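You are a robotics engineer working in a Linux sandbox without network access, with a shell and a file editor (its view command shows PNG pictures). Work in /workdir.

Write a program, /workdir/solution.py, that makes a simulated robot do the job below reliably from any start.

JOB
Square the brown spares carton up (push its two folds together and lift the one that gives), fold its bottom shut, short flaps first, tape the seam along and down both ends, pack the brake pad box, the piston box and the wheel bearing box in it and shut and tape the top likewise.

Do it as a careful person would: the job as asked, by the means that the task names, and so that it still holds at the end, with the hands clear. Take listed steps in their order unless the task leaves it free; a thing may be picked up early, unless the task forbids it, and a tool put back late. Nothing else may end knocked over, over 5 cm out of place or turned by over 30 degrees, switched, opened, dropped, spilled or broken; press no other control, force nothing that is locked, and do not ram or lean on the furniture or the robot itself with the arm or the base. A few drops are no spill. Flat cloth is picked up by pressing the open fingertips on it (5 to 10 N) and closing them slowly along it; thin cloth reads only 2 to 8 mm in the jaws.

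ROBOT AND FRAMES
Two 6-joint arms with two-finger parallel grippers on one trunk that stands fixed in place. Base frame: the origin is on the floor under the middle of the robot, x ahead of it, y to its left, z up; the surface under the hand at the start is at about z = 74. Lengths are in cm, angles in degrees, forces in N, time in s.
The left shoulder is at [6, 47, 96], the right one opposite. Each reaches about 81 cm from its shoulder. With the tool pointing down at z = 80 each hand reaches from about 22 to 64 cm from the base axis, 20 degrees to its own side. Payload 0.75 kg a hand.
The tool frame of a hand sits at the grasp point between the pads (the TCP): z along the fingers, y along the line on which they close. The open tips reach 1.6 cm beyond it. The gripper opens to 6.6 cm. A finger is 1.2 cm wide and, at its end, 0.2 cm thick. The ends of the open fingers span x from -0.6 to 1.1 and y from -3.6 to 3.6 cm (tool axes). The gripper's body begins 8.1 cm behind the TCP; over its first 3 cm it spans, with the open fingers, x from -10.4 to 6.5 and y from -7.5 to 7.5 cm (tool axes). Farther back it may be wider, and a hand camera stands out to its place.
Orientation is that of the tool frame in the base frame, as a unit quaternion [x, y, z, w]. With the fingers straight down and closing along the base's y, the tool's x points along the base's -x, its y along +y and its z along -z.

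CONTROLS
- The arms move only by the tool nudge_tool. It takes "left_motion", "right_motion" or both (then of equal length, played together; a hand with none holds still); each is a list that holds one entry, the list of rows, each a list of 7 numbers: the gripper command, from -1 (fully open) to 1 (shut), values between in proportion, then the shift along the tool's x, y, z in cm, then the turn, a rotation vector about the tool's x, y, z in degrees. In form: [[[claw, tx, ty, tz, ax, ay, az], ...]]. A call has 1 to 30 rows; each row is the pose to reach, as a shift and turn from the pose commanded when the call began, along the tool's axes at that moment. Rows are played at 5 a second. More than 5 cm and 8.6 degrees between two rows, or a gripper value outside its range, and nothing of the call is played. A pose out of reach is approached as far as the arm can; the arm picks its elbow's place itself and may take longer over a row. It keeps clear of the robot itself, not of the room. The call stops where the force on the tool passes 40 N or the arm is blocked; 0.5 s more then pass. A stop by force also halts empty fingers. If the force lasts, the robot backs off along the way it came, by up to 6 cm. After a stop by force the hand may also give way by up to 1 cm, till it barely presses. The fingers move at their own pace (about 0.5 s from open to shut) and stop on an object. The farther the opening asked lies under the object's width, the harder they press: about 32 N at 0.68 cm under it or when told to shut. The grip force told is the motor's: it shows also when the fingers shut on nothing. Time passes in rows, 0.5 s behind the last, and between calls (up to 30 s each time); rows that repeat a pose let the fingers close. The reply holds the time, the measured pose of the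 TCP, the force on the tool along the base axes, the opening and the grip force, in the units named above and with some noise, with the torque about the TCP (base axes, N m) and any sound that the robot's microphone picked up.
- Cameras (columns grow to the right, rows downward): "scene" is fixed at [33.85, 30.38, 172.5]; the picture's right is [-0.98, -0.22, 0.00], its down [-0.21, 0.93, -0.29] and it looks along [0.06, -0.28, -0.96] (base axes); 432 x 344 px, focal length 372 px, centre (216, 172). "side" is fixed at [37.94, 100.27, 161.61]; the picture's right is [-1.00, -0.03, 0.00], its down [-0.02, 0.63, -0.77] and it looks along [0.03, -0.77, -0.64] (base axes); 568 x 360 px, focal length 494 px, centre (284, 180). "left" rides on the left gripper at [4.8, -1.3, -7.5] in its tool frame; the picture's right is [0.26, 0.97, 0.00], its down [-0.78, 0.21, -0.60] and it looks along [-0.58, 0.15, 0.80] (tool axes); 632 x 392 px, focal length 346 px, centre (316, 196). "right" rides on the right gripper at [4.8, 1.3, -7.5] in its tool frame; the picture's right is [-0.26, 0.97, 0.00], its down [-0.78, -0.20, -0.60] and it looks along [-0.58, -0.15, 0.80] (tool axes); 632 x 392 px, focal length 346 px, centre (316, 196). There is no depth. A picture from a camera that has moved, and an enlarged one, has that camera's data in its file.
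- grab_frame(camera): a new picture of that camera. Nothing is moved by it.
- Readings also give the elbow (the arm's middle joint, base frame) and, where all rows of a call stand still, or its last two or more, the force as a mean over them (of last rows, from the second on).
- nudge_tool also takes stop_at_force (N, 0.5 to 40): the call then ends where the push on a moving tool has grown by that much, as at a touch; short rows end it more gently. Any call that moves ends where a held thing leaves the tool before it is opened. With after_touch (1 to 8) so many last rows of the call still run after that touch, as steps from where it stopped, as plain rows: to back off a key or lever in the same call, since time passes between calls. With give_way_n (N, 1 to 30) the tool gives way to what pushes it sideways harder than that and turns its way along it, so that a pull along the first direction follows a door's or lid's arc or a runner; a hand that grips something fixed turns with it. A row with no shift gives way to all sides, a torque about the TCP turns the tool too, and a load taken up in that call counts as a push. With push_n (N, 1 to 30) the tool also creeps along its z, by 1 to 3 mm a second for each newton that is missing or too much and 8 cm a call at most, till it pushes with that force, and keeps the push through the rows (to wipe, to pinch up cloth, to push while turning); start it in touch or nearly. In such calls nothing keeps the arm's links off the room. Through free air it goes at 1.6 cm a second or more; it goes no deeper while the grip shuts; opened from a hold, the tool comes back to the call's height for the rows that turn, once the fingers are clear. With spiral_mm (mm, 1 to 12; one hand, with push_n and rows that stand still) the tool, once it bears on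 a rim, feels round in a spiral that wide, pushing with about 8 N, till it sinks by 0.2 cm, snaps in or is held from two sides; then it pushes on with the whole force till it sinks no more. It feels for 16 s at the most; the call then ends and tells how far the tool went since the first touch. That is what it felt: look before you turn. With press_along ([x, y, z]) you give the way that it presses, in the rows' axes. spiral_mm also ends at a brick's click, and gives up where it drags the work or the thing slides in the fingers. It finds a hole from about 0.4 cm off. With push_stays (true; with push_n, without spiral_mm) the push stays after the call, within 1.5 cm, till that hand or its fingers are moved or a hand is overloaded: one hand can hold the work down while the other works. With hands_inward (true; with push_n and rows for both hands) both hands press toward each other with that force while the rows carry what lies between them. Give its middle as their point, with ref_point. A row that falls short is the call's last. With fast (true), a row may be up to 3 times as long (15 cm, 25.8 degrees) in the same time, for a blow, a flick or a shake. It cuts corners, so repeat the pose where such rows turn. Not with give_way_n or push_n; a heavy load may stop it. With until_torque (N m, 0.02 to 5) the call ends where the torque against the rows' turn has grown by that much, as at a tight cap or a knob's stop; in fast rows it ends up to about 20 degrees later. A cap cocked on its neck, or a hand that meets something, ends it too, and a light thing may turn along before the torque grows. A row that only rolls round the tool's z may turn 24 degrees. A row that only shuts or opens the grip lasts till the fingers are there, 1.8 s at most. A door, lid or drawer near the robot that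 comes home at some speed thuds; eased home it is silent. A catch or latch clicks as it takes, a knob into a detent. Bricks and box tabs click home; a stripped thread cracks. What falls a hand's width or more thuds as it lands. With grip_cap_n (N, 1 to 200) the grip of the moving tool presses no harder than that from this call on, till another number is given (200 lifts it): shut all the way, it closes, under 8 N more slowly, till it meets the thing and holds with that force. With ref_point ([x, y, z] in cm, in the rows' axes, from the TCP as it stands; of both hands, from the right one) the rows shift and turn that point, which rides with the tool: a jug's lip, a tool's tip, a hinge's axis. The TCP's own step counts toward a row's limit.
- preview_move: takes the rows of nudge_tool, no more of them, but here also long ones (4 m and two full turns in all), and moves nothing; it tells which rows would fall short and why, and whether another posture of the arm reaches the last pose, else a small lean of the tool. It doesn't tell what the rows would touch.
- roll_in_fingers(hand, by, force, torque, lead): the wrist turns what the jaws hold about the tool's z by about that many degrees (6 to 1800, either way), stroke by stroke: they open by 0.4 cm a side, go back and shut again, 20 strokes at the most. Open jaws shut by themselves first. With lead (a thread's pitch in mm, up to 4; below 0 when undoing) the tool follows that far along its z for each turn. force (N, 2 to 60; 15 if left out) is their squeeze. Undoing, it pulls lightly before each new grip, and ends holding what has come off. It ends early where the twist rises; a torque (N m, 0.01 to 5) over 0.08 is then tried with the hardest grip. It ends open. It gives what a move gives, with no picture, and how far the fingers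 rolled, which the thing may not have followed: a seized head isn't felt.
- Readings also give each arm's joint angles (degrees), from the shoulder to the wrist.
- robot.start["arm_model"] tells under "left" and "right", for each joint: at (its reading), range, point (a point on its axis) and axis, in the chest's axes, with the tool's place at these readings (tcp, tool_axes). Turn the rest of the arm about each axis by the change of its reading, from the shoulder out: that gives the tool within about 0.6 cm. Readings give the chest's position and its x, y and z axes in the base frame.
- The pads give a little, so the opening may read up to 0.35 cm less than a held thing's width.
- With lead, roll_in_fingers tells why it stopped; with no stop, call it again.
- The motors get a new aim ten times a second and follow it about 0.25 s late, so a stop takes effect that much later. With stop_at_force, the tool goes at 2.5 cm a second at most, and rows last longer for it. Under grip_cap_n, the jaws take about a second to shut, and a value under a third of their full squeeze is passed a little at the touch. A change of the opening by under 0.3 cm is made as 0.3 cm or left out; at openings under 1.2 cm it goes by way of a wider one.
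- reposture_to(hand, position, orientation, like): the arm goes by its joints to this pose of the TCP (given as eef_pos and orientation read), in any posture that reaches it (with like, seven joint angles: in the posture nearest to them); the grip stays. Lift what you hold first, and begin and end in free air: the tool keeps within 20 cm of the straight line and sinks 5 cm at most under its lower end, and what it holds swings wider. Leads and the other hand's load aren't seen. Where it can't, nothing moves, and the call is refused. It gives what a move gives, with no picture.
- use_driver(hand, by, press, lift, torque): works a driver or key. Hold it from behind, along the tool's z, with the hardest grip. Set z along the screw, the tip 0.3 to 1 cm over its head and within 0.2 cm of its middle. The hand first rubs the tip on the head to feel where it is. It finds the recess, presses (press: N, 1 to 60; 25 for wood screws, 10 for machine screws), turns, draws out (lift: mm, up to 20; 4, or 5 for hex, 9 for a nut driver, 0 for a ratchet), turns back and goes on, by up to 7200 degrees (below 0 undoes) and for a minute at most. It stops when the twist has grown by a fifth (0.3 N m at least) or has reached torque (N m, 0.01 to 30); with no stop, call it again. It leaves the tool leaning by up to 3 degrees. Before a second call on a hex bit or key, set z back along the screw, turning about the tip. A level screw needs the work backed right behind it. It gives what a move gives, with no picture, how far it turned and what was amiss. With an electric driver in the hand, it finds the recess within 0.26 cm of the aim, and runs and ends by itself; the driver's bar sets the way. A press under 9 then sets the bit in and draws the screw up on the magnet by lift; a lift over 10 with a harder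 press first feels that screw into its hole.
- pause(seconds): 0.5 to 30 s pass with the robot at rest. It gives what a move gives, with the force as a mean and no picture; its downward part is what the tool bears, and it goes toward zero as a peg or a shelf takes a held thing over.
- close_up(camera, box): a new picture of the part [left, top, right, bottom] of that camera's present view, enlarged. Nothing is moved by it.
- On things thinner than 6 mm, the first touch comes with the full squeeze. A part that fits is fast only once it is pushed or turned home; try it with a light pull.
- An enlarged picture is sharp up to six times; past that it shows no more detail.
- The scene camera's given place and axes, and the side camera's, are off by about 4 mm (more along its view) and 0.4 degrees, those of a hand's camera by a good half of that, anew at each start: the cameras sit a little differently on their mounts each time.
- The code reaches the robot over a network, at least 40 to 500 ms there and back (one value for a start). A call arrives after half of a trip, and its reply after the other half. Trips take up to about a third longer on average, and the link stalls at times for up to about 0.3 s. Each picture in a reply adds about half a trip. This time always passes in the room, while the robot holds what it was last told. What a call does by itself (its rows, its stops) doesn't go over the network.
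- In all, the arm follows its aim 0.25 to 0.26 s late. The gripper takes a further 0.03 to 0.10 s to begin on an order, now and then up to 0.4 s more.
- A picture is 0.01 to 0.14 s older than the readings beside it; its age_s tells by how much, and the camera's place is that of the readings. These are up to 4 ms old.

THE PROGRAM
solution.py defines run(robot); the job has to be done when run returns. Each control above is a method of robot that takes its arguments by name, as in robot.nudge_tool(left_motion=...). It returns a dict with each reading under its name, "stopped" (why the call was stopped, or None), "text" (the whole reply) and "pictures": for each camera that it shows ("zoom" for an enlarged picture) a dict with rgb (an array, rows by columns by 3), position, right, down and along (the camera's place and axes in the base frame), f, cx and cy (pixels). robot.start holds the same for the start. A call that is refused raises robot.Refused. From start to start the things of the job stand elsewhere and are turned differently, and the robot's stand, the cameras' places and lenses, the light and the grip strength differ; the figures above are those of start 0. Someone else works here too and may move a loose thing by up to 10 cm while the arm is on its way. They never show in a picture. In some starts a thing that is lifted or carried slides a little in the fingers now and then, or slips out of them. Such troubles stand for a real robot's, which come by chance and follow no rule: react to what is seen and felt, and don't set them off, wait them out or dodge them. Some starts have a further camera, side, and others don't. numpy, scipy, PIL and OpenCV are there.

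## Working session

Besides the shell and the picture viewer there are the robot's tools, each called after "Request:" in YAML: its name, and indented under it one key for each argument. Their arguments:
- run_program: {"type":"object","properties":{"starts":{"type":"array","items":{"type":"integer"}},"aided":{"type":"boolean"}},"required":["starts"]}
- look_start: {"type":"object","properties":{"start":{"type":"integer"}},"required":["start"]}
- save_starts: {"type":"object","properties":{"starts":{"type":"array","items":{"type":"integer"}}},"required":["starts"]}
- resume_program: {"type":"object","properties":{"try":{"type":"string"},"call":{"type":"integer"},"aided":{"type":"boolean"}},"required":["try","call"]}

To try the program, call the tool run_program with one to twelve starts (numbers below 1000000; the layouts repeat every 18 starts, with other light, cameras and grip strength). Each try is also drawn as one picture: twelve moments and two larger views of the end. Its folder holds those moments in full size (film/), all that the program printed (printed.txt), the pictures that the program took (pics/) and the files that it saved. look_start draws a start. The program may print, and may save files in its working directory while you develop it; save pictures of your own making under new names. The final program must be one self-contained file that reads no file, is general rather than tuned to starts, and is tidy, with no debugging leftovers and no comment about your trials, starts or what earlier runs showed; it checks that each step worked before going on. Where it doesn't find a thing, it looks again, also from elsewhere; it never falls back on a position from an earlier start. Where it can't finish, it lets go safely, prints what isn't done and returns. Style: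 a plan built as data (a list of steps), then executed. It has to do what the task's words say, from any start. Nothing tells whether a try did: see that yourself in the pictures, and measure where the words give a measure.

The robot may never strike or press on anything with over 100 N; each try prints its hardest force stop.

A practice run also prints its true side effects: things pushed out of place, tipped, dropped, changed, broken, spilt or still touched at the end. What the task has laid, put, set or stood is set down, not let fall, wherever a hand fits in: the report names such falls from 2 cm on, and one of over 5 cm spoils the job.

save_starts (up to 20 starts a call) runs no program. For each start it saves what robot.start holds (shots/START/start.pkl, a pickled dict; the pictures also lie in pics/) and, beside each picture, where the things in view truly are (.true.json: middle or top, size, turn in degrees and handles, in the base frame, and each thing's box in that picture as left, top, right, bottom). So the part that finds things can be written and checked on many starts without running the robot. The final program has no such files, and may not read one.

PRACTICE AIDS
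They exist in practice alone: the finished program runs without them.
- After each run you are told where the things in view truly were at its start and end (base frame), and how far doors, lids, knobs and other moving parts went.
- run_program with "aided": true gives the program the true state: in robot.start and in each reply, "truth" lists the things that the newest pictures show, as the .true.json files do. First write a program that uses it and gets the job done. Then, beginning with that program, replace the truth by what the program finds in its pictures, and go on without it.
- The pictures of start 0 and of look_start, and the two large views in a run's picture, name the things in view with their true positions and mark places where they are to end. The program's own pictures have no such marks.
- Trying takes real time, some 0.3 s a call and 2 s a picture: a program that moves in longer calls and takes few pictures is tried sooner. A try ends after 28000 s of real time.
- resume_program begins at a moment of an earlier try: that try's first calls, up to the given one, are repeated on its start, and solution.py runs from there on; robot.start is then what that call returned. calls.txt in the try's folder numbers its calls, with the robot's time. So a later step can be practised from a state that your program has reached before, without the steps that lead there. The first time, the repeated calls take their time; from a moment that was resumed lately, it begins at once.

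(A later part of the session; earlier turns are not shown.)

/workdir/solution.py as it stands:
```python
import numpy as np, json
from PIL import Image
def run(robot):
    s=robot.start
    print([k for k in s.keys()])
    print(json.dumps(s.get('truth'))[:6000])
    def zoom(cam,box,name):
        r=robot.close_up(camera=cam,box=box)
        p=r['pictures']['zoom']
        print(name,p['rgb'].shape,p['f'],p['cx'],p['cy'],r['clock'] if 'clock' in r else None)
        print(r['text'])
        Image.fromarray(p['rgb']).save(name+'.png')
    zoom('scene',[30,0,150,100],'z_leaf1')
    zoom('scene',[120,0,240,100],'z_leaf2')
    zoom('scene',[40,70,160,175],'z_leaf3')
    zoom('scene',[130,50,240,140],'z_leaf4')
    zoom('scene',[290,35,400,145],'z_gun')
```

View /workdir/tmp/a.png

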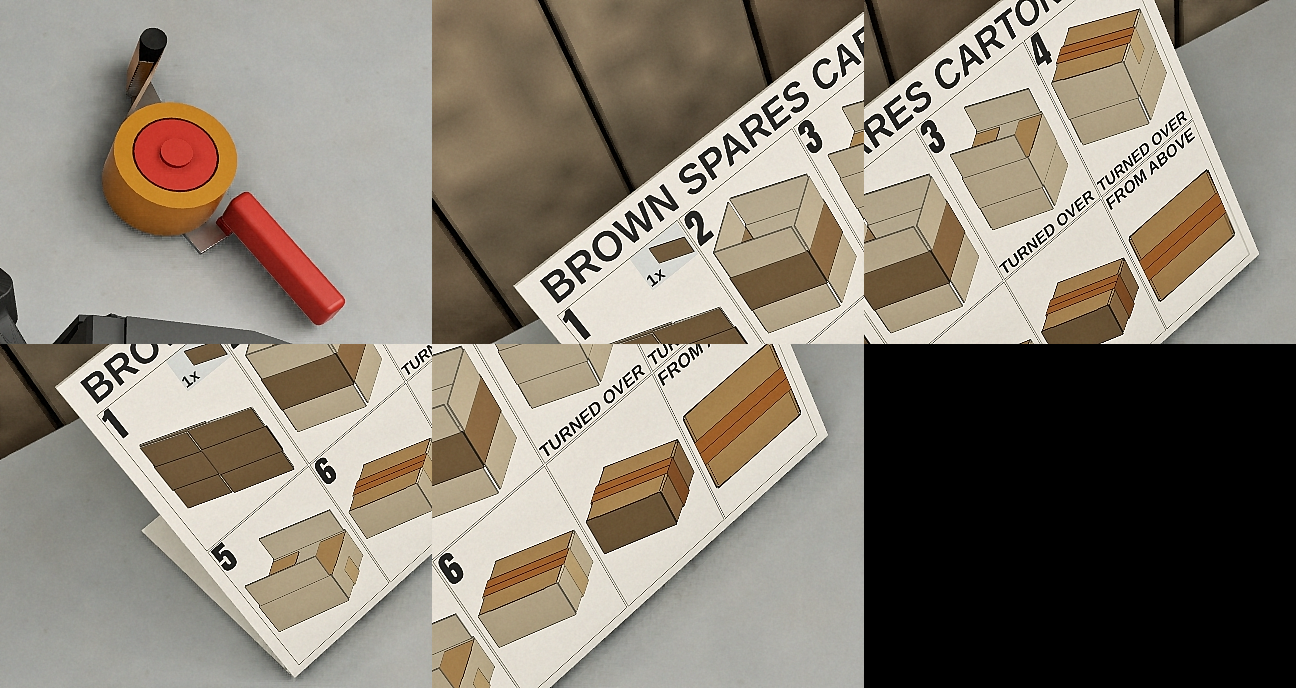

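```bash
cd /workdir; mkdir -p dev
cat > dev/lib.py <<'EOF'
import json, math, time
import numpy as np
from scipy.spatial.transform import Rotation as Rot, Slerp
from PIL import Image
np.set_printoptions(precision=2, suppress=True, linewidth=160)

def unit(v):
    v = np.asarray(v, float); return v / np.linalg.norm(v)
def frame(z, y=None, x=None):
    z = unit(z)
    if y is not None:
        y = np.asarray(y, float); y = unit(y - z * (y @ z)); x = np.cross(y, z)
    else:
        x = np.asarray(x, float); x = unit(x - z * (x @ z)); y = np.cross(z, x)
    return np.column_stack([x, y, z])
def rot(axis, deg):
    return Rot.from_rotvec(unit(axis) * math.radians(deg)).as_matrix()
def rotvec(R):
    return np.degrees(Rot.from_matrix(R).as_rotvec())
DOWN = frame([0, 0, -1], y=[0, 1, 0])

class Bot:
    def __init__(s, robot):
        s.r = robot; s.last = robot.start; s.cmd = {}; s.claw = {}; s.truth = {}
        s.note(robot.start)
        for h in ('left', 'right'):
            s.cmd[h] = s.pose(h); s.claw[h] = -1.0 if s.last[h + '_gripper_width'] > 6.4 else 1.0
    def note(s, r):
        if 'left_eef_pos' in r: s.last = r
        for t in r.get('truth', []) or []: s.truth[t['name'].replace('brown spares carton', 'C')] = t
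        return r
    def pose(s, h):
        return np.array(s.last[h + '_eef_pos'], float), Rot.from_quat(s.last[h + '_orientation']).as_matrix()
    def force(s, h): return np.array(s.last[h + '_contact_force'])
    def interp(s, h, way, v, w):
        p0, R0 = s.cmd[h]; c0 = s.claw[h]; out = []
        for wp in way:
            p1 = p0 if wp[0] is None else np.asarray(wp[0], float)
            R1 = R0 if len(wp) < 2 or wp[1] is None else wp[1]
            c1 = c0 if len(wp) < 3 or wp[2] is None else wp[2]
            out.append((p0, R0, p1, R1, c1, max(1, math.ceil(max(np.linalg.norm(p1 - p0) / v, np.linalg.norm(rotvec(R0.T @ R1)) / w)))))
            p0, R0, c0 = p1, R1, c1
        return out
    def go(s, left=None, right=None, v=3.0, w=7.0, hold=0, **kw):
        ways = {h: x for h, x in (('left', left), ('right', right)) if x is not None}
        segs = {h: s.interp(h, x, v, w) for h, x in ways.items()}
        n = max(len(x) for x in segs.values()); rows = {h: [] for h in ways}
        for i in range(n):
            k = max(sg[i][5] for sg in segs.values() if i < len(sg))
            for h, sg in segs.items():
                if i >= len(sg): rows[h] += [rows[h][-1]] * k; continue
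                p0, R0, p1, R1, c, _ = sg[i]; rv = Rot.from_matrix(R0.T @ R1).as_rotvec()
                for j in range(1, k + 1):
                    rows[h].append((p0 + (p1 - p0) * j / k, R0 @ Rot.from_rotvec(rv * j / k).as_matrix(), c))
        for h in rows: rows[h] += [rows[h][-1]] * hold
        return s.play(rows, **kw)
    def play(s, rows, **kw):
        n = len(next(iter(rows.values())))
        for a in range(0, n, 30):
            args = {}
            for h, rs in rows.items():
                p0, R0 = s.cmd[h]
                args[h + '_motion'] = [[[float(c), *map(float, R0.T @ (p - p0)), *map(float, rotvec(R0.T @ R))] for p, R, c in rs[a:a + 30]]]
            r = s.note(s.r.nudge_tool(**args, **kw))
            for h, rs in rows.items():
                p, R, c = rs[a:a + 30][-1]; s.cmd[h] = (p, R); s.claw[h] = c
            if r['stopped']:
                print('STOPPED', r['stopped'])
                for h in rows: s.cmd[h] = s.pose(h)
                return r
        return r
    def show(s, tag='', hands=('left', 'right')):
        o = f"[{s.last['clock']:.1f}] {tag}"
        for h in hands:
            p, R = s.pose(h); pc, Rc = s.cmd[h]
            o += f" | {h[0]} p{p} e{p - pc} a{rotvec(R @ Rc.T).round(1)} F{s.force(h)} w{s.last[h + '_gripper_width']}"
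        print(o)
        for l in s.last['text'].split('\n'):
            if 'sound' in l or 'heard' in l: print('   ', l)
    def pic(s, cam, name=None, box=None):
        r = s.note(s.r.grab_frame(camera=cam) if box is None else s.r.close_up(camera=cam, box=[int(b) for b in box]))
        p = r['pictures'][cam if box is None else 'zoom']
        if name: Image.fromarray(p['rgb']).save(name + '.png')
        return p
def project(p, X):
    d = np.asarray(X, float) - p['position']; z = d @ p['along']
    return np.stack([p['cx'] + p['f'] * (d @ p['right']) / z, p['cy'] + p['f'] * (d @ p['down']) / z], -1)
EOF
cat > dev/mk.sh <<'EOF'
#!/bin/bash
cd /workdir; cat dev/lib.py "$@" > solution.py; python3 -m py_compile solution.py && echo ok
EOF
chmod +x dev/mk.sh
cat > dev/sheet.py <<'EOF'
import sys,glob
from PIL import Image, ImageDraw
def sheet(fs,cols,out,scale=1.0):
    ims=[Image.open(f).convert('RGB') for f in fs]
    w=int(max(i.size[0] for i in ims)*scale); h=int(max(i.size[1] for i in ims)*scale)
    S=Image.new('RGB',(w*cols,h*((len(ims)+cols-1)//cols)))
    for i,(f,im) in enumerate(zip(fs,ims)):
        im=im.resize((int(im.size[0]*scale),int(im.size[1]*scale)),Image.LANCZOS)
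        ImageDraw.Draw(im).text((3,3),f.split('/')[-1][:-4],fill=(0,255,0))
        S.paste(im,((i%cols)*w,(i//cols)*h))
    S.save(out)
if __name__=='__main__':
    cols=int(sys.argv[1]); scale=float(sys.argv[2]); sheet(sys.argv[3:],cols,'/workdir/tmp/a.png',scale)
EOF
cat > dev/e01.py <<'EOF'
def run(robot):
    b=Bot(robot)
    r=b.go(right=[([40,-50,104],DOWN)],hold=2); print(r['text']); print(r.keys(), r['pictures'].keys() if r.get('pictures') else None)
    b.show()
    b.go(right=[([50,-53,88],DOWN)],hold=2); b.show()
    b.pic('right','g1'); print(b.truth.get('red tape gun'))
    b.go(right=[([56,-53,86],DOWN)],hold=2); b.show()
    b.pic('right','g2')
    # from the left side of the gun, low
    R=frame([0.2,-0.7,-0.7],x=[0,1,-1])
    b.go(right=[([50,-48,95],R),([55,-47,83],R)],hold=2); b.show()
    b.pic('right','g3')
    R=frame([0.2,0.7,-0.7],x=[0,-1,-1])
    b.go(right=[([50,-50,95],DOWN),([50,-60,95],R),([55,-60,83],R)],hold=2); b.show()
    b.pic('right','g4')
    b.go(right=[([50,-60,95],R),([30,-55,90],DOWN)],hold=2); b.show()
    b.pic('right','g5')
    print(b.truth.get('red tape gun'))
EOF
dev/mk.sh dev/e01.py
```

```text
ok
```

Request:
run_program:
  starts: [14]
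  aided: true

```text
start 14: the program ran to its end; ended at 25 s after 12 calls; force stops 0; side effects: none; picture: runs/004_start14/film.png
truly, at the start (base frame, cm): brown spares carton middle [38.4, -17.4, 74.2], turned -108.0 degrees; brake pad box middle [53.7, 16.2, 75.5], turned -66.0 degrees; brown spares carton inside top [34.2, -16.0, 81.8], turned -108.0 degrees; piston box middle [35.0, 5.3, 76.6], turned 135.0 degrees; wheel bearing box middle [51.8, 4.1, 75.4], turned 164.0 degrees; brown spares carton back top flap middle [42.4, -34.3, 75.1], turned to 0.0 degrees (shut 90.0, open 0.0); brown spares carton right top flap middle [41.1, -37.1, 74.4], turned to -0.0 degrees (shut 90.0, open 0.0); brown spares carton back wall middle [33.9, -31.7, 75.1], turned to 178.0 degrees (shut 90.0, open 0.0); brown spares carton front top flap middle [46.9, -20.1, 74.2], turned to 0.0 degrees (shut 90.0, open 0.0); brown spares carton right wall middle [33.0, -34.5, 74.4], turned to 2.0 degrees (shut 90.0, open 0.0); brown spares carton left top flap middle [47.4, -17.1, 74.8], turned to 0.0 degrees (shut 90.0, open 0.0); red tape gun middle [44.4, -53.5, 76.9], turned 0.0 degrees; brown spares carton left wall middle [39.4, -14.5, 74.8], turned to 2.0 degrees (shut 90.0, open 0.0); brown spares carton back bottom flap middle [25.4, -29.0, 75.1], turned to 0.0 degrees (shut 90.0, open 0.0); brown spares carton right bottom flap middle [24.9, -32.0, 74.4], turned to -0.0 degrees (shut 90.0, open 0.0); brown spares carton front bottom flap middle [30.0, -14.7, 74.2], turned to 0.0 degrees (shut 90.0, open 0.0)
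truly, at the end (base frame, cm): brown spares carton middle [38.4, -17.4, 74.2], turned -108.0 degrees; brake pad box middle [53.7, 16.2, 75.5], turned -66.0 degrees; brown spares carton inside top [34.2, -16.0, 81.8], turned -108.0 degrees; piston box middle [35.0, 5.3, 76.6], turned 135.0 degrees; wheel bearing box middle [51.8, 4.1, 75.4], turned 164.0 degrees; red tape gun middle [44.4, -53.5, 76.9], turned 0.0 degrees; brown spares carton right wall middle [33.0, -34.5, 74.4], turned to 2.0 degrees (shut 90.0, open 0.0); brown spares carton right top flap middle [41.1, -37.1, 74.4], turned to -0.0 degrees (shut 90.0, open 0.0); brown spares carton back wall middle [33.9, -31.7, 75.1], turned to 178.0 degrees (shut 90.0, open 0.0); brown spares carton right bottom flap middle [24.9, -32.0, 74.4], turned to -0.0 degrees (shut 90.0, open 0.0); brown spares carton back top flap middle [42.4, -34.3, 75.1], turned to 0.0 degrees (shut 90.0, open 0.0); brown spares carton back bottom flap middle [25.4, -29.0, 75.1], turned to 0.0 degrees (shut 90.0, open 0.0); brown spares carton left bottom flap middle [31.3, -11.9, 74.8], turned to 0.0 degrees (shut 90.0, open 0.0); brown spares carton front bottom flap middle [30.0, -14.7, 74.2], turned to 0.0 degrees (shut 90.0, open 0.0); brown spares carton front top flap middle [46.9, -20.1, 74.2], turned to 0.0 degrees (shut 90.0, open 0.0); brown spares carton left wall middle [39.4, -14.5, 74.8], turned to 2.0 degrees (shut 90.0, open 0.0)
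truly, parts that move: brown spares carton back top flap turns from 90 (shut) to 0 (open) degrees: 0 at the start, 0 to 0 on the way, 0 at the end; brown spares carton right top flap turns from 90 (shut) to 0 (open) degrees: -0 at the start, -0 to -0 on the way, -0 at the end; brown spares carton back wall turns from 90 (shut) to 0 (open) degrees: 178 at the start, 178 to 178 on the way, 178 at the end; brown spares carton front top flap turns from 90 (shut) to 0 (open) degrees: 0 at the start, 0 to 0 on the way, 0 at the end; brown spares carton right wall turns from 90 (shut) to 0 (open) degrees: 2 at the start, 2 to 2 on the way, 2 at the end; brown spares carton left top flap turns from 90 (shut) to 0 (open) degrees: 0 at the start, 0 to 0 on the way, 0 at the end; brown spares carton left wall turns from 90 (shut) to 0 (open) degrees: 2 at the start, 2 to 2 on the way, 2 at the end; brown spares carton back bottom flap turns from 90 (shut) to 0 (open) degrees: 0 at the start, 0 to 0 on the way, 0 at the end
 angles: [60.6, 17.5, 0.0, 63.7, 0.0, 99.7, 60.4]
left_elbow: [13.2, 34.21, 122.8]
right_eef_pos: [40.41, -50.02, 103.63]
right_orientation: [0.002, 1.0, 0.003, -0.001]
right_contact_force: [5.8, -1.2, 1.0]
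right_mean force: [5.01, -0.2, 0.93]
right_moment: [0.0, -0.15, -0.02]
right_gripper_width: 6.61
right_grasp_force: 0.0
right_joint angles: [-5.3, -2.4, 0.0, 97.4, 0.4, 85.2, -5.1]
right_elbow: [10.69, -47.4, 126.19]
right joints allow a turn about the tool's z of: [180.0, -170.0]
chest position: [-0.01, -0.01, 95.98]
chest axes: [[1.0, 0.0, 0.0], [0.0, 1.0, 0.0], [0.0, 0.0, 1.0]]
dict_keys(['stopped', 'text', 'clock', 'left_eef_pos', 'left_orientation', 'left_contact_force', 'left_mean force', 'left_moment', 'left_gripper_width', 'left_grasp_force', 'left_joint angles', 'left_elbow', 'right_eef_pos', 'right_orientation', 'right_contact_force', 'right_mean force', 'right_moment', 'right_gripper_width', 'right_grasp_force', 'right_joint angles', 'right_elbow', "right joints allow a turn about the tool's z of", 'chest position', 'chest axes', 'truth', 'pictures']) None
[2.4]  | l p[ 27.6    8.61 107.43] e[0.   0.   0.01] a[0. 0. 0.] F[-1.1  0.9 -0.9] w6.61 | r p[ 40.41 -50.02 103.63] e[ 0.41 -0.02 -0.37] a[ 0.3  0.1 -0.2] F[ 5.8 -1.2  1. ] w6.61
[4.8]  | l p[ 27.6    8.61 107.43] e[0.   0.   0.01] a[0. 0. 0.] F[-1.   0.7  0. ] w6.61 | r p[ 49.62 -52.72  87.93] e[-0.38  0.28 -0.07] a[0.5 0.3 0. ] F[-5.   0.9 -0.2] w6.61
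{'name': 'red tape gun', 'centre': [44.4, -53.5, 76.9], 'size': [30.7, 12.5, 5.8], 'yaw': 0.0, 'tilt': 0, 'foot_top_z': [74.0, 79.8], 'handles': [[35.0, -55.2, 76.9]]}
[6.6]  | l p[ 27.6    8.61 107.44] e[0.   0.   0.02] a[0. 0. 0.] F[ 0.4  1.7 -0.2] w6.61 | r p[ 55.78 -52.99  86.01] e[-0.22  0.01  0.01] a[ 0.5 -0.1  0. ] F[-7.5  0.8 -0.2] w6.61
[11.6]  | l p[ 27.6    8.61 107.45] e[0.   0.   0.03] a[0. 0. 0.] F[-0.7  0.2  0. ] w6.61 | r p[ 54.56 -46.81  83.07] e[-0.44  0.19  0.07] a[ 0.3  0.4 -0.1] F[-4.5 -0.9  1.9] w6.61
[20.0]  | l p[ 27.6    8.61 107.45] e[0.   0.   0.03] a[0. 0. 0.] F[0.  0.4 0. ] w6.61 | r p[ 54.7  -59.94  82.98] e[-0.3   0.06 -0.02] a[ 0.8  0.3 -0.1] F[-6.2  2.8  0.8] w6.61
[25.0]  | l p[ 27.6    8.61 107.45] e[0.   0.   0.03] a[0. 0. 0.] F[-0.1  1.1 -0.1] w6.61 | r p[ 30.24 -54.89  89.8 ] e[ 0.24  0.11 -0.2 ] a[ 0.7 -0.6 -0.3] F[ 3.5 -1.9 -0.3] w6.61
{'name': 'red tape gun', 'centre': [44.4, -53.5, 76.9], 'size': [30.7, 12.5, 5.8], 'yaw': 0.0, 'tilt': 0, 'foot_top_z': [74.0, 79.8], 'handles': [[35.0, -55.2, 76.9]]}
```

```bash
cd /workdir; python3 dev/sheet.py 2 1.0 runs/004_start14/g?.png
```

```text
(no output)
```

View /workdir/tmp/a.png

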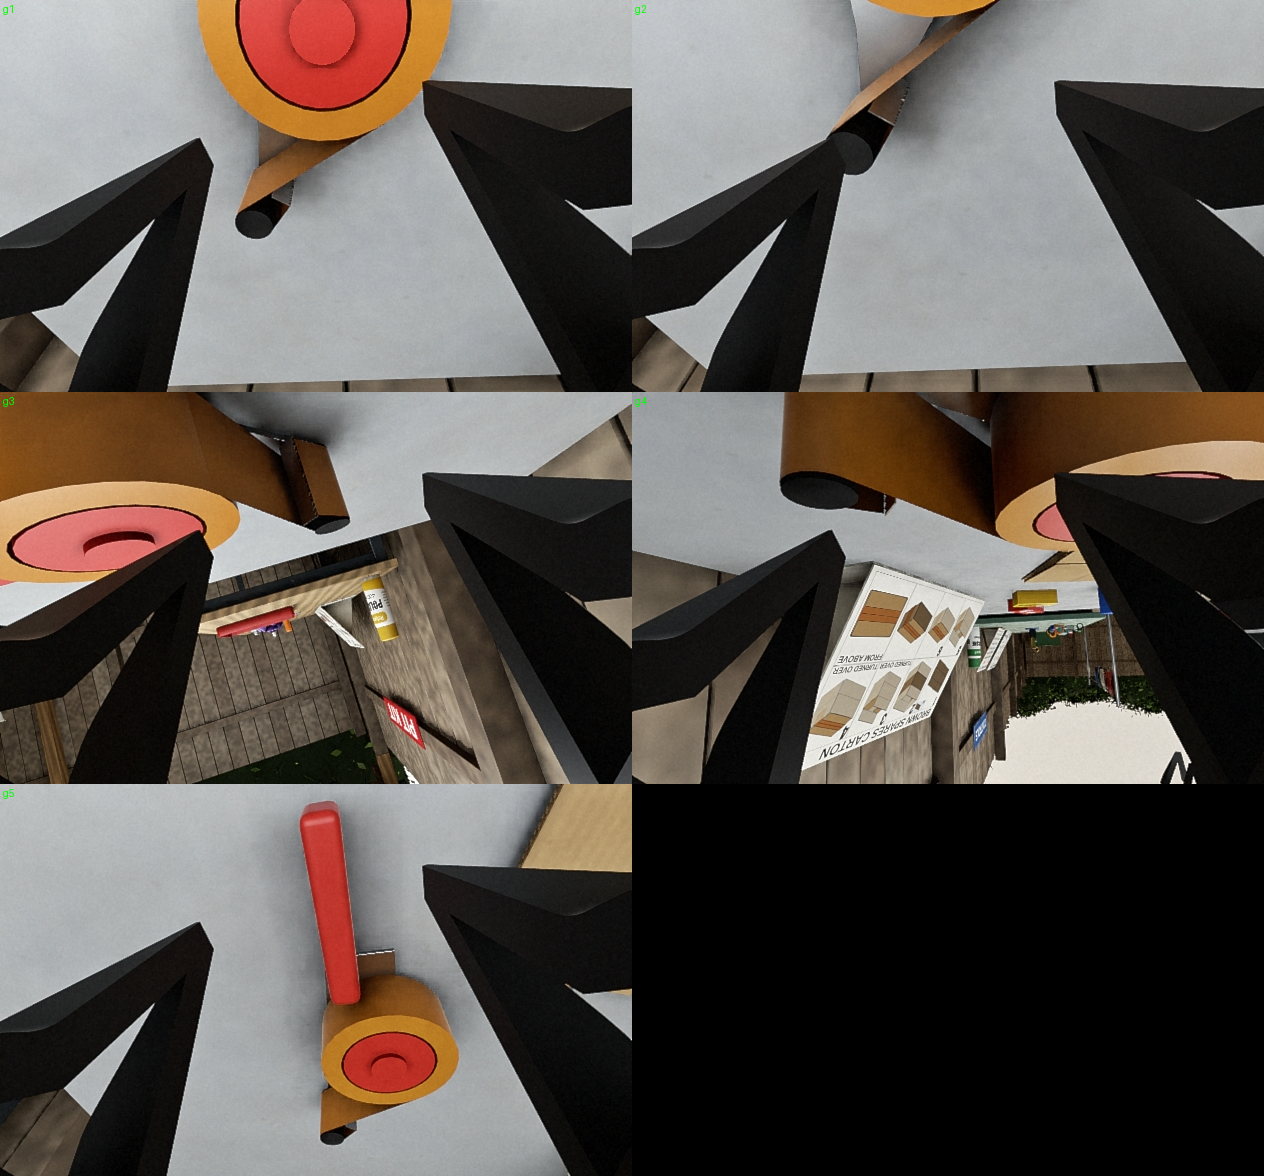

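```bash
cd /workdir; cat >> dev/lib.py <<'EOF'

# ---------------------------------------------------------------- kinematics
SH = {'left': np.array([6., 47, 96]), 'right': np.array([6., -47, 96])}
LIM = np.array([[-175, 175], [-104, 70], [2, 178], [-175, 175], [-105, 126], [-175, 175.]])
def Ry(d): return rot([0, 1, 0], d)
def Rz(d): return rot([0, 0, 1], d)
def Rx(d): return rot([1, 0, 0], d)
def fk(h, q):
    sg = -1 if h == 'left' else 1
    R = Rz(sg * q[0]) @ Ry(q[1]); e = SH[h] + R @ [6, 0, 30]
    R = R @ Ry(q[2]); w = e + R @ [0, 0, 30]
    R = R @ Rz(sg * q[3]) @ Ry(q[4]) @ Rz(sg * q[5])
    return w + R @ [0, 0, 20], R, e, w
def ik(h, p, R):
    """all (q, margin) solutions"""
    sg = -1 if h == 'left' else 1
    w = np.asarray(p) - 20 * R[:, 2] - SH[h]; r = math.hypot(w[0], w[1]); d = np.linalg.norm(w); a = math.hypot(6, 30)
    if d > a + 30 - 1e-3: return []
    q0 = math.degrees(math.atan2(w[1], w[0]))
    bend = math.degrees(math.acos((d * d - a * a - 900) / (60 * a)))
    up = math.degrees(math.atan2(r, w[2]) - math.acos((d * d + a * a - 900) / (2 * a * d)))
    q1 = up - 11.31; q2 = bend + 11.31
    M = (Rz(q0) @ Ry(q1 + q2)).T @ R; out = []
    for s in (1, -1):
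        q4 = s * math.acos(np.clip(M[2, 2], -1, 1))
        q3 = math.atan2(s * M[1, 2], s * M[0, 2]); q5 = math.atan2(s * M[2, 1], -s * M[2, 0])
        q = np.array([sg * q0, q1, q2, sg * math.degrees(q3), math.degrees(q4), sg * math.degrees(q5)])
        out.append((q, float(np.min(np.minimum(q - LIM[:, 0], LIM[:, 1] - q)))))
    return out
def joints(r, h):
    q = list(r[h + '_joint angles']); return np.array(q[:2] + q[3:])
CAM = {'left': (np.array([4.8, -1.3, -7.5]), frame([-0.58, 0.15, 0.80], x=[0.26, 0.97, 0])),
       'right': (np.array([4.8, 1.3, -7.5]), frame([-0.58, -0.15, 0.80], x=[-0.26, 0.97, 0]))}
def look_pose(h, cam, target, down):
    Rc = frame(np.asarray(target, float) - cam, y=down); R = Rc @ CAM[h][1].T
    return np.asarray(cam, float) - R @ CAM[h][0], R
def zoom_on(b, cam, X, half, name=None, ref=None):
    p = ref or b.pic(cam); u, v = project(p, X); d = (np.asarray(X) - p['position']) @ p['along']; r = half * p['f'] / d
    H, W = p['rgb'].shape[:2]; rw = r * W / H
    return b.pic(cam, name, [max(0, u - rw), max(0, v - r), min(W, u + rw), min(H, v + r)])
EOF
cat > tmp/t.py <<'EOF'
exec(open('/workdir/dev/lib.py').read())
import pickle
for i in (0,5):
  s=pickle.load(open(f'/workdir/shots/{i}/start.pkl','rb'))
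  for h in ('left','right'):
    q=joints(s,h); p,R,e,w=fk(h,q); Rm=Rot.from_quat(s[h+'_orientation']).as_matrix()
    print(q,p-s[h+'_eef_pos'],rotvec(R@Rm.T),e-s[h+'_elbow']); print(ik(h,s[h+'_eef_pos'],Rm))
    P=s['pictures'][h]; print(Rm.T@(P['position']-s[h+'_eef_pos']), (Rm.T@np.column_stack([P['right'],P['down'],P['along']])).T.round(4).tolist(),P['f'])
print(fk('right',[-5.3,-2.4,97.4,0.4,85.2,-5.1])[0])
EOF
python3 tmp/t.py
cat > dev/e02.py <<'EOF'
def run(robot):
    b=Bot(robot)
    b.go(right=[([40,-50,104],DOWN)],hold=2)
    p,R=look_pose('right',[57.5,-55,96],[57.5,-55,74],[1,0,0]); print(p,R,ik('right',p,R))
    b.go(right=[(p,R)],hold=2); b.show(); print(joints(b.last,'right'))
    P=b.pic('right','g1'); zoom_on(b,'right',[57.5,-55,79],3.5,'g2',P)
    p,R=look_pose('right',[46,-53,116],[46,-53,74],[1,0,0]); 
    b.go(right=[(p,R)],hold=2); b.show()
    P=b.pic('right','g3')
    p,R=look_pose('right',[45,-53,110],[45,-53,74],[0,1,0]); 
    b.go(right=[(p,R)],hold=2); b.show(); print(joints(b.last,'right'),ik('right',*b.pose('right')))
    P=b.pic('right','g4')
    p,R=look_pose('right',[56,-42,88],[57,-55,77],[0,-1,0]); 
    b.go(right=[(p+[0,0,8],R),(p,R)],hold=2); b.show(); print(joints(b.last,'right'),ik('right',*b.pose('right')))
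    P=b.pic('right','g5'); zoom_on(b,'right',[57.5,-55,77],4,'g6',P)
EOF
dev/mk.sh dev/e02.py
```

```text
[40.9  8.3 81.8  0.1 90.8 40.7] [ 0.02 -0.05 -0.02] [0.05 0.06 0.03] [ 0.06 -0.03  0.03]
[(array([40.86,  8.16, 81.95,  0.1 , 90.71, 40.64]), 35.28803632306446), (array([  40.86,    8.16,   81.95, -179.9 ,  -90.71, -139.36]), -4.8984303198124906)]
[ 4.81 -1.33 -7.5 ] [[0.256, 0.9666, -0.0025], [-0.777, 0.2043, -0.5956], [-0.5751, 0.1543, 0.8033]] 346.3
[54.5 28.2 59.6  0.  93.1 54.2] [ 0.02  0.06 -0.02] [0.07 0.07 0.07] [0.   0.05 0.01]
[(array([54.52, 28.08, 59.76, -0.09, 93.08, 54.28]), 32.91853801180076), (array([  54.52,   28.08,   59.76,  179.91,  -93.08, -125.72]), -4.905683500990278)]
[ 4.77  1.23 -7.55] [[-0.2564, 0.9666, -0.0005], [-0.7768, -0.2064, -0.5949], [-0.5751, -0.1521, 0.8037]] 346.3
[60.6 17.  65.3  0.  98.5 60.4] [ 0.02 -0.06 -0.03] [0.01 0.05 0.03] [ 0.02 -0.04 -0.05]
[(array([60.6 , 16.85, 65.46, -0.04, 98.46, 60.37]), 27.541976476212483), (array([  60.6 ,   16.85,   65.46,  179.96,  -98.46, -119.63]), -4.9600578072970904)]
[ 4.81 -1.29 -7.52] [[0.2583, 0.9661, -0.0009], [-0.7757, 0.207, -0.5961], [-0.5757, 0.1546, 0.803]] 346.3
[50.8 10.2 80.2  0.  90.5 50.5] [ 0.03  0.01 -0.07] [-0.01  0.11  0.07] [ 0.09  0.09 -0.04]
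[(array([50.87, 10.09, 80.21, -0.08, 90.52, 50.64]), 35.47621383570957), (array([  50.87,   10.09,   80.21,  179.92,  -90.52, -129.36]), -4.9199763137316666)]
[ 4.78  1.2  -7.52] [[-0.2544, 0.9672, -0.0005], [-0.7766, -0.2046, -0.5958], [-0.5762, -0.1512, 0.8032]] 346.3
[ 40.42 -50.05 103.61]
ok
```

Request:
run_program:
  starts: [14]

```text
start 14: the program ran to its end; ended at 16 s after 12 calls; force stops 0; side effects: none; picture: runs/005_start14/film.png
truly, at the start (base frame, cm): brown spares carton middle [38.4, -17.4, 74.2], turned -108.0 degrees; brake pad box middle [53.7, 16.2, 75.5], turned -66.0 degrees; brown spares carton inside top [34.2, -16.0, 81.8], turned -108.0 degrees; piston box middle [35.0, 5.3, 76.6], turned 135.0 degrees; wheel bearing box middle [51.8, 4.1, 75.4], turned 164.0 degrees; brown spares carton back top flap middle [42.4, -34.3, 75.1], turned to 0.0 degrees (shut 90.0, open 0.0); brown spares carton right top flap middle [41.1, -37.1, 74.4], turned to -0.0 degrees (shut 90.0, open 0.0); brown spares carton back wall middle [33.9, -31.7, 75.1], turned to 178.0 degrees (shut 90.0, open 0.0); brown spares carton front top flap middle [46.9, -20.1, 74.2], turned to 0.0 degrees (shut 90.0, open 0.0); brown spares carton right wall middle [33.0, -34.5, 74.4], turned to 2.0 degrees (shut 90.0, open 0.0); brown spares carton left top flap middle [47.4, -17.1, 74.8], turned to 0.0 degrees (shut 90.0, open 0.0); red tape gun middle [44.4, -53.5, 76.9], turned 0.0 degrees; brown spares carton left wall middle [39.4, -14.5, 74.8], turned to 2.0 degrees (shut 90.0, open 0.0); brown spares carton back bottom flap middle [25.4, -29.0, 75.1], turned to 0.0 degrees (shut 90.0, open 0.0); brown spares carton right bottom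 flap middle [24.9, -32.0, 74.4], turned to -0.0 degrees (shut 90.0, open 0.0); brown spares carton front bottom flap middle [30.0, -14.7, 74.2], turned to 0.0 degrees (shut 90.0, open 0.0)
truly, at the end (base frame, cm): brown spares carton middle [38.4, -17.4, 74.2], turned -108.0 degrees; brake pad box middle [53.7, 16.2, 75.5], turned -66.0 degrees; brown spares carton inside top [34.2, -16.0, 81.8], turned -108.0 degrees; piston box middle [35.0, 5.3, 76.6], turned 135.0 degrees; wheel bearing box middle [51.8, 4.1, 75.4], turned 164.0 degrees; red tape gun middle [44.4, -53.5, 76.9], turned 0.0 degrees; brown spares carton right top flap middle [41.1, -37.1, 74.4], turned to -0.0 degrees (shut 90.0, open 0.0); brown spares carton back top flap middle [42.4, -34.3, 75.1], turned to 0.0 degrees (shut 90.0, open 0.0); brown spares carton right wall middle [33.0, -34.5, 74.4], turned to 2.0 degrees (shut 90.0, open 0.0); brown spares carton back wall middle [33.9, -31.7, 75.1], turned to 178.0 degrees (shut 90.0, open 0.0); brown spares carton front top flap middle [46.9, -20.1, 74.2], turned to 0.0 degrees (shut 90.0, open 0.0); brown spares carton right bottom flap middle [24.9, -32.0, 74.4], turned to -0.0 degrees (shut 90.0, open 0.0); brown spares carton back bottom flap middle [25.4, -29.0, 75.1], turned to 0.0 degrees (shut 90.0, open 0.0); brown spares carton left top flap middle [47.4, -17.1, 74.8], turned to 0.0 degrees (shut 90.0, open 0.0); brown spares carton left bottom flap middle [31.3, -11.9, 74.8], turned to 0.0 degrees (shut 90.0, open 0.0); brown spares carton front bottom flap middle [30.0, -14.7, 74.2], turned to 0.0 degrees (shut 90.0, open 0.0)
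truly, parts that move: brown spares carton back top flap turns from 90 (shut) to 0 (open) degrees: 0 at the start, 0 to 0 on the way, 0 at the end; brown spares carton right top flap turns from 90 (shut) to 0 (open) degrees: -0 at the start, -0 to -0 on the way, -0 at the end; brown spares carton back wall turns from 90 (shut) to 0 (open) degrees: 178 at the start, 178 to 178 on the way, 178 at the end; brown spares carton front top flap turns from 90 (shut) to 0 (open) degrees: 0 at the start, 0 to 0 on the way, 0 at the end; brown spares carton right wall turns from 90 (shut) to 0 (open) degrees: 2 at the start, 2 to 2 on the way, 2 at the end; brown spares carton left top flap turns from 90 (shut) to 0 (open) degrees: 0 at the start, 0 to 0 on the way, 0 at the end; brown spares carton left wall turns from 90 (shut) to 0 (open) degrees: 2 at the start, 2 to 2 on the way, 2 at the end; brown spares carton back bottom flap turns from 90 (shut) to 0 (open) degrees: 0 at the start, 0 to 0 on the way, 0 at the end
[ 56.99 -55.06  87.02] [[-0.77 -0.21 -0.6 ]
 [-0.26  0.97 -0.  ]
 [ 0.58  0.15 -0.8 ]] []
[4.6]  | l p[ 27.6    8.61 107.43] e[0.   0.   0.01] a[0. 0. 0.] F[-1.   0.7  0. ] w6.61 | r p[ 54.5  -54.02  89.17] e[-2.49  1.04  2.15] a[-0.1 -5.4 -2.1] F[-10.    0.9  -0.1] w6.61
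[ -7.1  62.8  23.7  -3.4 124.8 -21.1]
[7.2]  | l p[ 27.6    8.61 107.44] e[0.   0.   0.02] a[0. 0. 0.] F[ 0.2  0.5 -0.7] w6.61 | r p[ 42.77 -51.92 105.99] e[-2.72  1.14 -1.03] a[-0.2 -5.1 -2.2] F[ 9.2 -1.1  1.6] w6.61
[11.1]  | l p[ 27.6    8.61 107.45] e[0.   0.   0.03] a[0. 0. 0.] F[-0.3  0.  -0.8] w6.61 | r p[ 42.58 -52.48 100.17] e[-2.48  1.03 -0.85] a[-0.4 -5.2 -2.7] F[5.3 1.3 0.6] w6.61
[ 10.6   3.5 105.  -38.1  79.  -79.9] [(array([ 10.56,   3.46, 105.07, -38.02,  78.98, -79.83]), 47.01802140943377), (array([ 10.56,   3.46, 105.07, 141.98, -78.98, 100.17]), 26.01802140943377)]
[15.6]  | l p[ 27.6    8.61 107.45] e[0.   0.   0.03] a[0. 0. 0.] F[-0.1  0.2 -0.3] w6.61 | r p[ 49.21 -49.85  94.81] e[-7.29 -1.34 13.  ] a[  5.6 -39.  -73.9] F[-2.6 -0.1 -0.1] w6.61
[   9.     8.5  107.6  -36.5   53.6 -175. ] [(array([   9.03,    8.35,  107.7 ,  -36.59,   53.61, -174.88]), 0.11668030737232016), (array([  9.03,   8.35, 107.7 , 143.41, -53.61,   5.12]), 31.58825077485116)]
```

```bash
cd /workdir; python3 dev/sheet.py 2 1.0 runs/005_start14/g?.png
```

```text
(no output)
```

View /workdir/tmp/a.png

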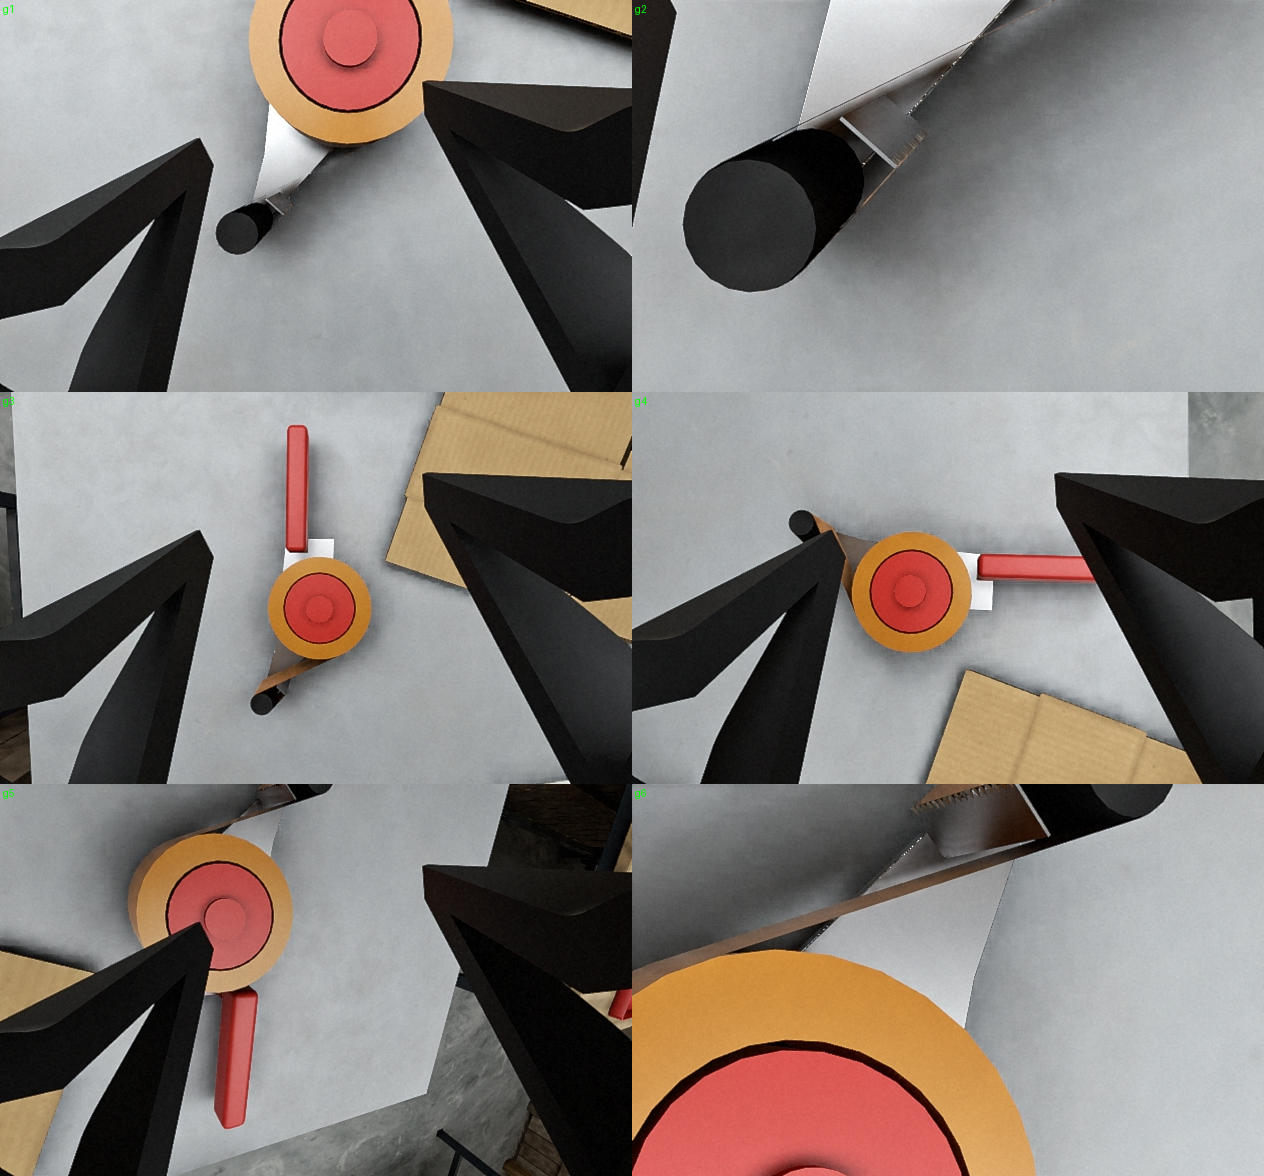

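```bash
cd /workdir; cat >> dev/lib.py <<'EOF'

def state(b, tag=''):
    T = b.truth; o = f'   {tag} '
    if 'C' in T: o += f"C{T['C']['centre']} yaw{T['C']['yaw']} tilt{T['C']['tilt']} "
    for k in ('left wall', 'right wall', 'back wall'):
        if 'C ' + k in T: o += f"{k[0]}W={T['C ' + k]['now']} "
    for e in ('bottom', 'top'):
        o += ' ' + e + ':'
        for k in ('left', 'right', 'front', 'back'):
            t = T.get(f'C {k} {e} flap'); o += f" {k[0]}={t['now'] if t else None}"
    print(o)
def snap(b, name):
    b.pic('scene', name + 'a'); b.pic('side', name + 'b')
Z = np.array([0, 0, 1.])
def tilt(dirh, t):
    """tool pointing down, leaning t degrees toward horizontal direction dirh; bulge up"""
    dirh = unit(dirh); z = dirh * math.sin(math.radians(t)) - Z * math.cos(math.radians(t))
    return frame(z, x=-dirh - Z * 1e-3 if t < 80 else -Z)
def tip(p, R, d=1.6): return np.asarray(p, float) - d * R[:, 2]
EOF
cat > dev/e03.py <<'EOF'
def run(robot):
    b=Bot(robot); T=b.truth['C']; c=np.array(T['centre']); c[2]=74; y=math.radians(T['yaw'])
    eL=np.array([math.cos(y),math.sin(y),0]); eH=np.cross(Z,eL)
    A=c-10.5*eL; B=c+10.5*eL; C=B+15*eL
    RL=tilt(eL,45); RR=tilt(-eL,45)
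    pl=tip(A-1.5*eL+0.7*Z,RL); pr=tip(C+2*eL+0.7*Z,RR)
    print(ik('left',pl,RL),ik('right',pr,RR))
    b.go(left=[(pl+6*Z,RL)],right=[(pr+6*Z,RR)],hold=2); b.show(); snap(b,'s0')
    b.go(left=[(pl,RL)],right=[(pr,RR)],v=1,hold=3); b.show(); state(b); snap(b,'s1')
    b.pic('left','s1l'); b.pic('right','s1r')
    b.go(left=[(pl+1.5*eL,RL)],right=[(pr-2*eL,RR)],v=0.5,hold=3); b.show(); state(b)
    b.go(right=[(pr-3*eL,RR)],v=0.5,hold=3); b.show(); state(b); snap(b,'s2')
    for a in (10,20,30,45,60,75,90,100):
        r=math.radians(a); q=B+14*(math.cos(r)*eL+math.sin(r)*Z)+0.3*Z
        b.go(right=[(tip(q,RR),RR)],v=1,hold=2); b.show(str(a)); state(b)
        if a in (20,45,100): snap(b,f's3_{a:03d}')
    b.go(right=[(tip(q+10*eL,RR),RR)],v=1,hold=2); b.show(); state(b)
    b.note(robot.pause(seconds=5)); state(b); snap(b,'s4')
EOF
dev/mk.sh dev/e03.py
```

```text
ok
```

Request:
run_program:
  starts: [0]
  aided: true

```text
start 0: the program ran to its end; ended at 47 s after 30 calls; force stops 2, the hardest at 41 N; side effects: none; picture: runs/006_start0/film.png
truly, at the start (base frame, cm): brown spares carton middle [44.7, -6.8, 74.2], turned -95.0 degrees; brake pad box middle [35.7, 30.8, 75.5], turned -66.0 degrees; brown spares carton inside top [40.2, -6.5, 81.8], turned -95.0 degrees; piston box middle [56.8, 17.9, 76.6], turned -100.0 degrees; wheel bearing box middle [49.8, 30.1, 75.4], turned -20.0 degrees; brown spares carton left bottom flap middle [36.5, -3.1, 74.8], turned to 0.0 degrees (shut 90.0, open 0.0); brown spares carton front bottom flap middle [35.8, -6.1, 74.2], turned to 0.0 degrees (shut 90.0, open 0.0); brown spares carton left wall middle [44.9, -3.8, 74.8], turned to 2.0 degrees (shut 90.0, open 0.0); brown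 spares carton back bottom flap middle [34.5, -21.0, 75.1], turned to 0.0 degrees (shut 90.0, open 0.0); brown spares carton back wall middle [43.3, -21.8, 75.1], turned to 178.0 degrees (shut 90.0, open 0.0); brown spares carton left top flap middle [53.4, -4.6, 74.8], turned to 0.0 degrees (shut 90.0, open 0.0); brown spares carton front top flap middle [53.5, -7.6, 74.2], turned to 0.0 degrees (shut 90.0, open 0.0); brown spares carton back top flap middle [52.2, -22.6, 75.1], turned to 0.0 degrees (shut 90.0, open 0.0); leaflet middle [71.5, -12.5, 87.3], turned -109.0 degrees
truly, at the end (base frame, cm): brown spares carton middle [44.7, -6.8, 74.2], turned -95.0 degrees; brake pad box middle [35.7, 30.8, 75.5], turned -66.0 degrees; brown spares carton inside top [40.2, -6.5, 81.8], turned -95.0 degrees; piston box middle [56.8, 17.9, 76.6], turned -100.0 degrees; wheel bearing box middle [49.8, 30.1, 75.4], turned -20.0 degrees; brown spares carton left wall middle [44.9, -3.8, 74.8], turned to 2.0 degrees (shut 90.0, open 0.0); brown spares carton left top flap middle [53.4, -4.6, 74.8], turned to 0.0 degrees (shut 90.0, open 0.0); brown spares carton left bottom flap middle [36.5, -3.1, 74.8], turned to 0.0 degrees (shut 90.0, open 0.0); brown spares carton back wall middle [43.3, -21.8, 75.1], turned to 178.0 degrees (shut 90.0, open 0.0); brown spares carton front top flap middle [53.5, -7.6, 74.2], turned to 0.0 degrees (shut 90.0, open 0.0); brown spares carton front bottom flap middle [35.8, -6.1, 74.2], turned to 0.0 degrees (shut 90.0, open 0.0); brown spares carton back top flap middle [52.2, -22.6, 75.1], turned to 0.0 degrees (shut 90.0, open 0.0); brown spares carton back bottom flap middle [34.5, -21.0, 75.1], turned to 0.0 degrees (shut 90.0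, open 0.0); red tape gun middle [45.2, -43.8, 76.9], turned -4.0 degrees; leaflet middle [71.5, -12.5, 87.3], turned -109.0 degrees
truly, parts that move: brown spares carton left bottom flap turns from 90 (shut) to 0 (open) degrees: 0 at the start, 0 to 0 on the way, 0 at the end; brown spares carton front bottom flap turns from 90 (shut) to 0 (open) degrees: 0 at the start, 0 to 0 on the way, 0 at the end; brown spares carton left wall turns from 90 (shut) to 0 (open) degrees: 2 at the start, 2 to 2 on the way, 2 at the end; brown spares carton back bottom flap turns from 90 (shut) to 0 (open) degrees: 0 at the start, 0 to 0 on the way, 0 at the end; brown spares carton back wall turns from 90 (shut) to 0 (open) degrees: 178 at the start, 178 to 178 on the way, 178 at the end; brown spares carton left top flap turns from 90 (shut) to 0 (open) degrees: 0 at the start, 0 to 0 on the way, 0 at the end; brown spares carton front top flap turns from 90 (shut) to 0 (open) degrees: 0 at the start, 0 to 0 on the way, 0 at the end; brown spares carton back top flap turns from 90 (shut) to 0 (open) degrees: 0 at the start, 0 to 0 on the way, 0 at the end
.31 -0.63] a[-0.   0.8 -0.4] F[ 2.6  0.3 -3.3] w6.59
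    C[44.7, -6.8, 74.2] yaw-95.0 tilt0 lW=2.0 rW=2.0 bW=178.0  bottom: l=0.0 r=-0.0 f=0.0 b=0.0 top: l=0.0 r=-0.0 f=0.0 b=0.0
[22.9] 30 | l p[45.66  6.17 75.95] e[-0.04  0.05 -0.03] a[ 0.1  0.  -0.1] F[ 0.5 -1.2 -1.4] w6.59 | r p[ 42.6  -30.76  81.66] e[-0.03 -0.29 -0.77] a[-0.1  0.9 -0.4] F[ 2.9  0.  -3.6] w6.59
    C[44.7, -6.8, 74.2] yaw-95.0 tilt0 lW=2.0 rW=2.0 bW=178.0  bottom: l=0.0 r=-0.0 f=0.0 b=0.0 top: l=0.0 r=-0.0 f=0.0 b=0.0
[25.0] 45 | l p[45.66  6.17 75.95] e[-0.04  0.05 -0.03] a[ 0.1  0.  -0.1] F[0.8 0.2 0.2] w6.59 | r p[ 42.44 -28.61  84.42] e[-0.38 -0.36 -0.91] a[-0.2  1.5 -0.3] F[ 0.6 -0.5 -3.7] w6.59
    C[44.7, -6.8, 74.2] yaw-95.0 tilt0 lW=2.0 rW=2.0 bW=178.0  bottom: l=0.0 r=-0.0 f=0.0 b=0.0 top: l=0.0 r=-0.0 f=0.0 b=0.0
[28.5] 60 | l p[45.66  6.17 75.95] e[-0.04  0.05 -0.03] a[ 0.1  0.  -0.1] F[-1.2  0.   0.3] w6.59 | r p[ 42.69 -25.74  86.52] e[-0.39 -0.38 -1.04] a[-0.2  1.8 -0.1] F[ 1.1 -1.5 -3.7] w6.59
    C[44.7, -6.8, 74.2] yaw-95.0 tilt0 lW=2.0 rW=2.0 bW=178.0  bottom: l=0.0 r=-0.0 f=0.0 b=0.0 top: l=0.0 r=-0.0 f=0.0 b=0.0
[30.7] 75 | l p[45.67  6.17 75.96] e[-0.03  0.05 -0.02] a[ 0.1 -0.1  0. ] F[0.7 0.5 1.1] w6.59 | r p[ 43.01 -22.34  87.92] e[-0.36 -0.34 -1.03] a[-0.3  1.6 -0.1] F[ 0.2 -0.7 -3.2] w6.59
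    C[44.7, -6.8, 74.2] yaw-95.0 tilt0 lW=2.0 rW=2.0 bW=178.0  bottom: l=0.0 r=-0.0 f=0.0 b=0.0 top: l=0.0 r=-0.0 f=0.0 b=0.0
[32.7] 90 | l p[45.68  6.16 75.96] e[-0.02  0.04 -0.02] a[ 0.1 -0.1  0. ] F[-0.1  0.3 -0.7] w6.59 | r p[ 43.53 -18.74  89.44] e[-0.16 -0.35  0.01] a[-0.   0.5 -0.1] F[-4.3 -1.7  0.8] w6.59
    C[44.7, -6.8, 74.2] yaw-95.0 tilt0 lW=2.0 rW=2.0 bW=178.0  bottom: l=0.0 r=-0.0 f=0.0 b=0.0 top: l=0.0 r=-0.0 f=0.0 b=0.0
[34.6] 100 | l p[45.68  6.16 75.96] e[-0.02  0.04 -0.02] a[ 0.1 -0.1  0. ] F[1.1 1.  0.5] w6.59 | r p[ 43.75 -16.39  89.12] e[-0.15 -0.42 -0.1 ] a[-0.2  0.5  0. ] F[-4.2 -2.5  1.4] w6.59
    C[44.7, -6.8, 74.2] yaw-95.0 tilt0 lW=2.0 rW=2.0 bW=178.0  bottom: l=0.0 r=-0.0 f=0.0 b=0.0 top: l=0.0 r=-0.0 f=0.0 b=0.0
[39.5]  | l p[45.69  6.15 75.97] e[-0.01  0.03 -0.01] a[-0.  -0.1 -0.1] F[ 0.3  0.9 -1. ] w6.59 | r p[ 43.18 -25.85  88.57] e[ 0.15  0.08 -0.65] a[-0.2  0.9 -0.2] F[ 4.6  2.3 -2.1] w6.59
    C[44.7, -6.8, 74.2] yaw-95.0 tilt0 lW=2.0 rW=2.0 bW=178.0  bottom: l=0.0 r=-0.0 f=0.0 b=0.0 top: l=0.0 r=-0.0 f=0.0 b=0.0
    C[44.7, -6.8, 74.2] yaw-95.0 tilt0 lW=2.0 rW=2.0 bW=178.0  bottom: l=0.0 r=-0.0 f=0.0 b=0.0 top: l=0.0 r=-0.0 f=0.0 b=0.0
```

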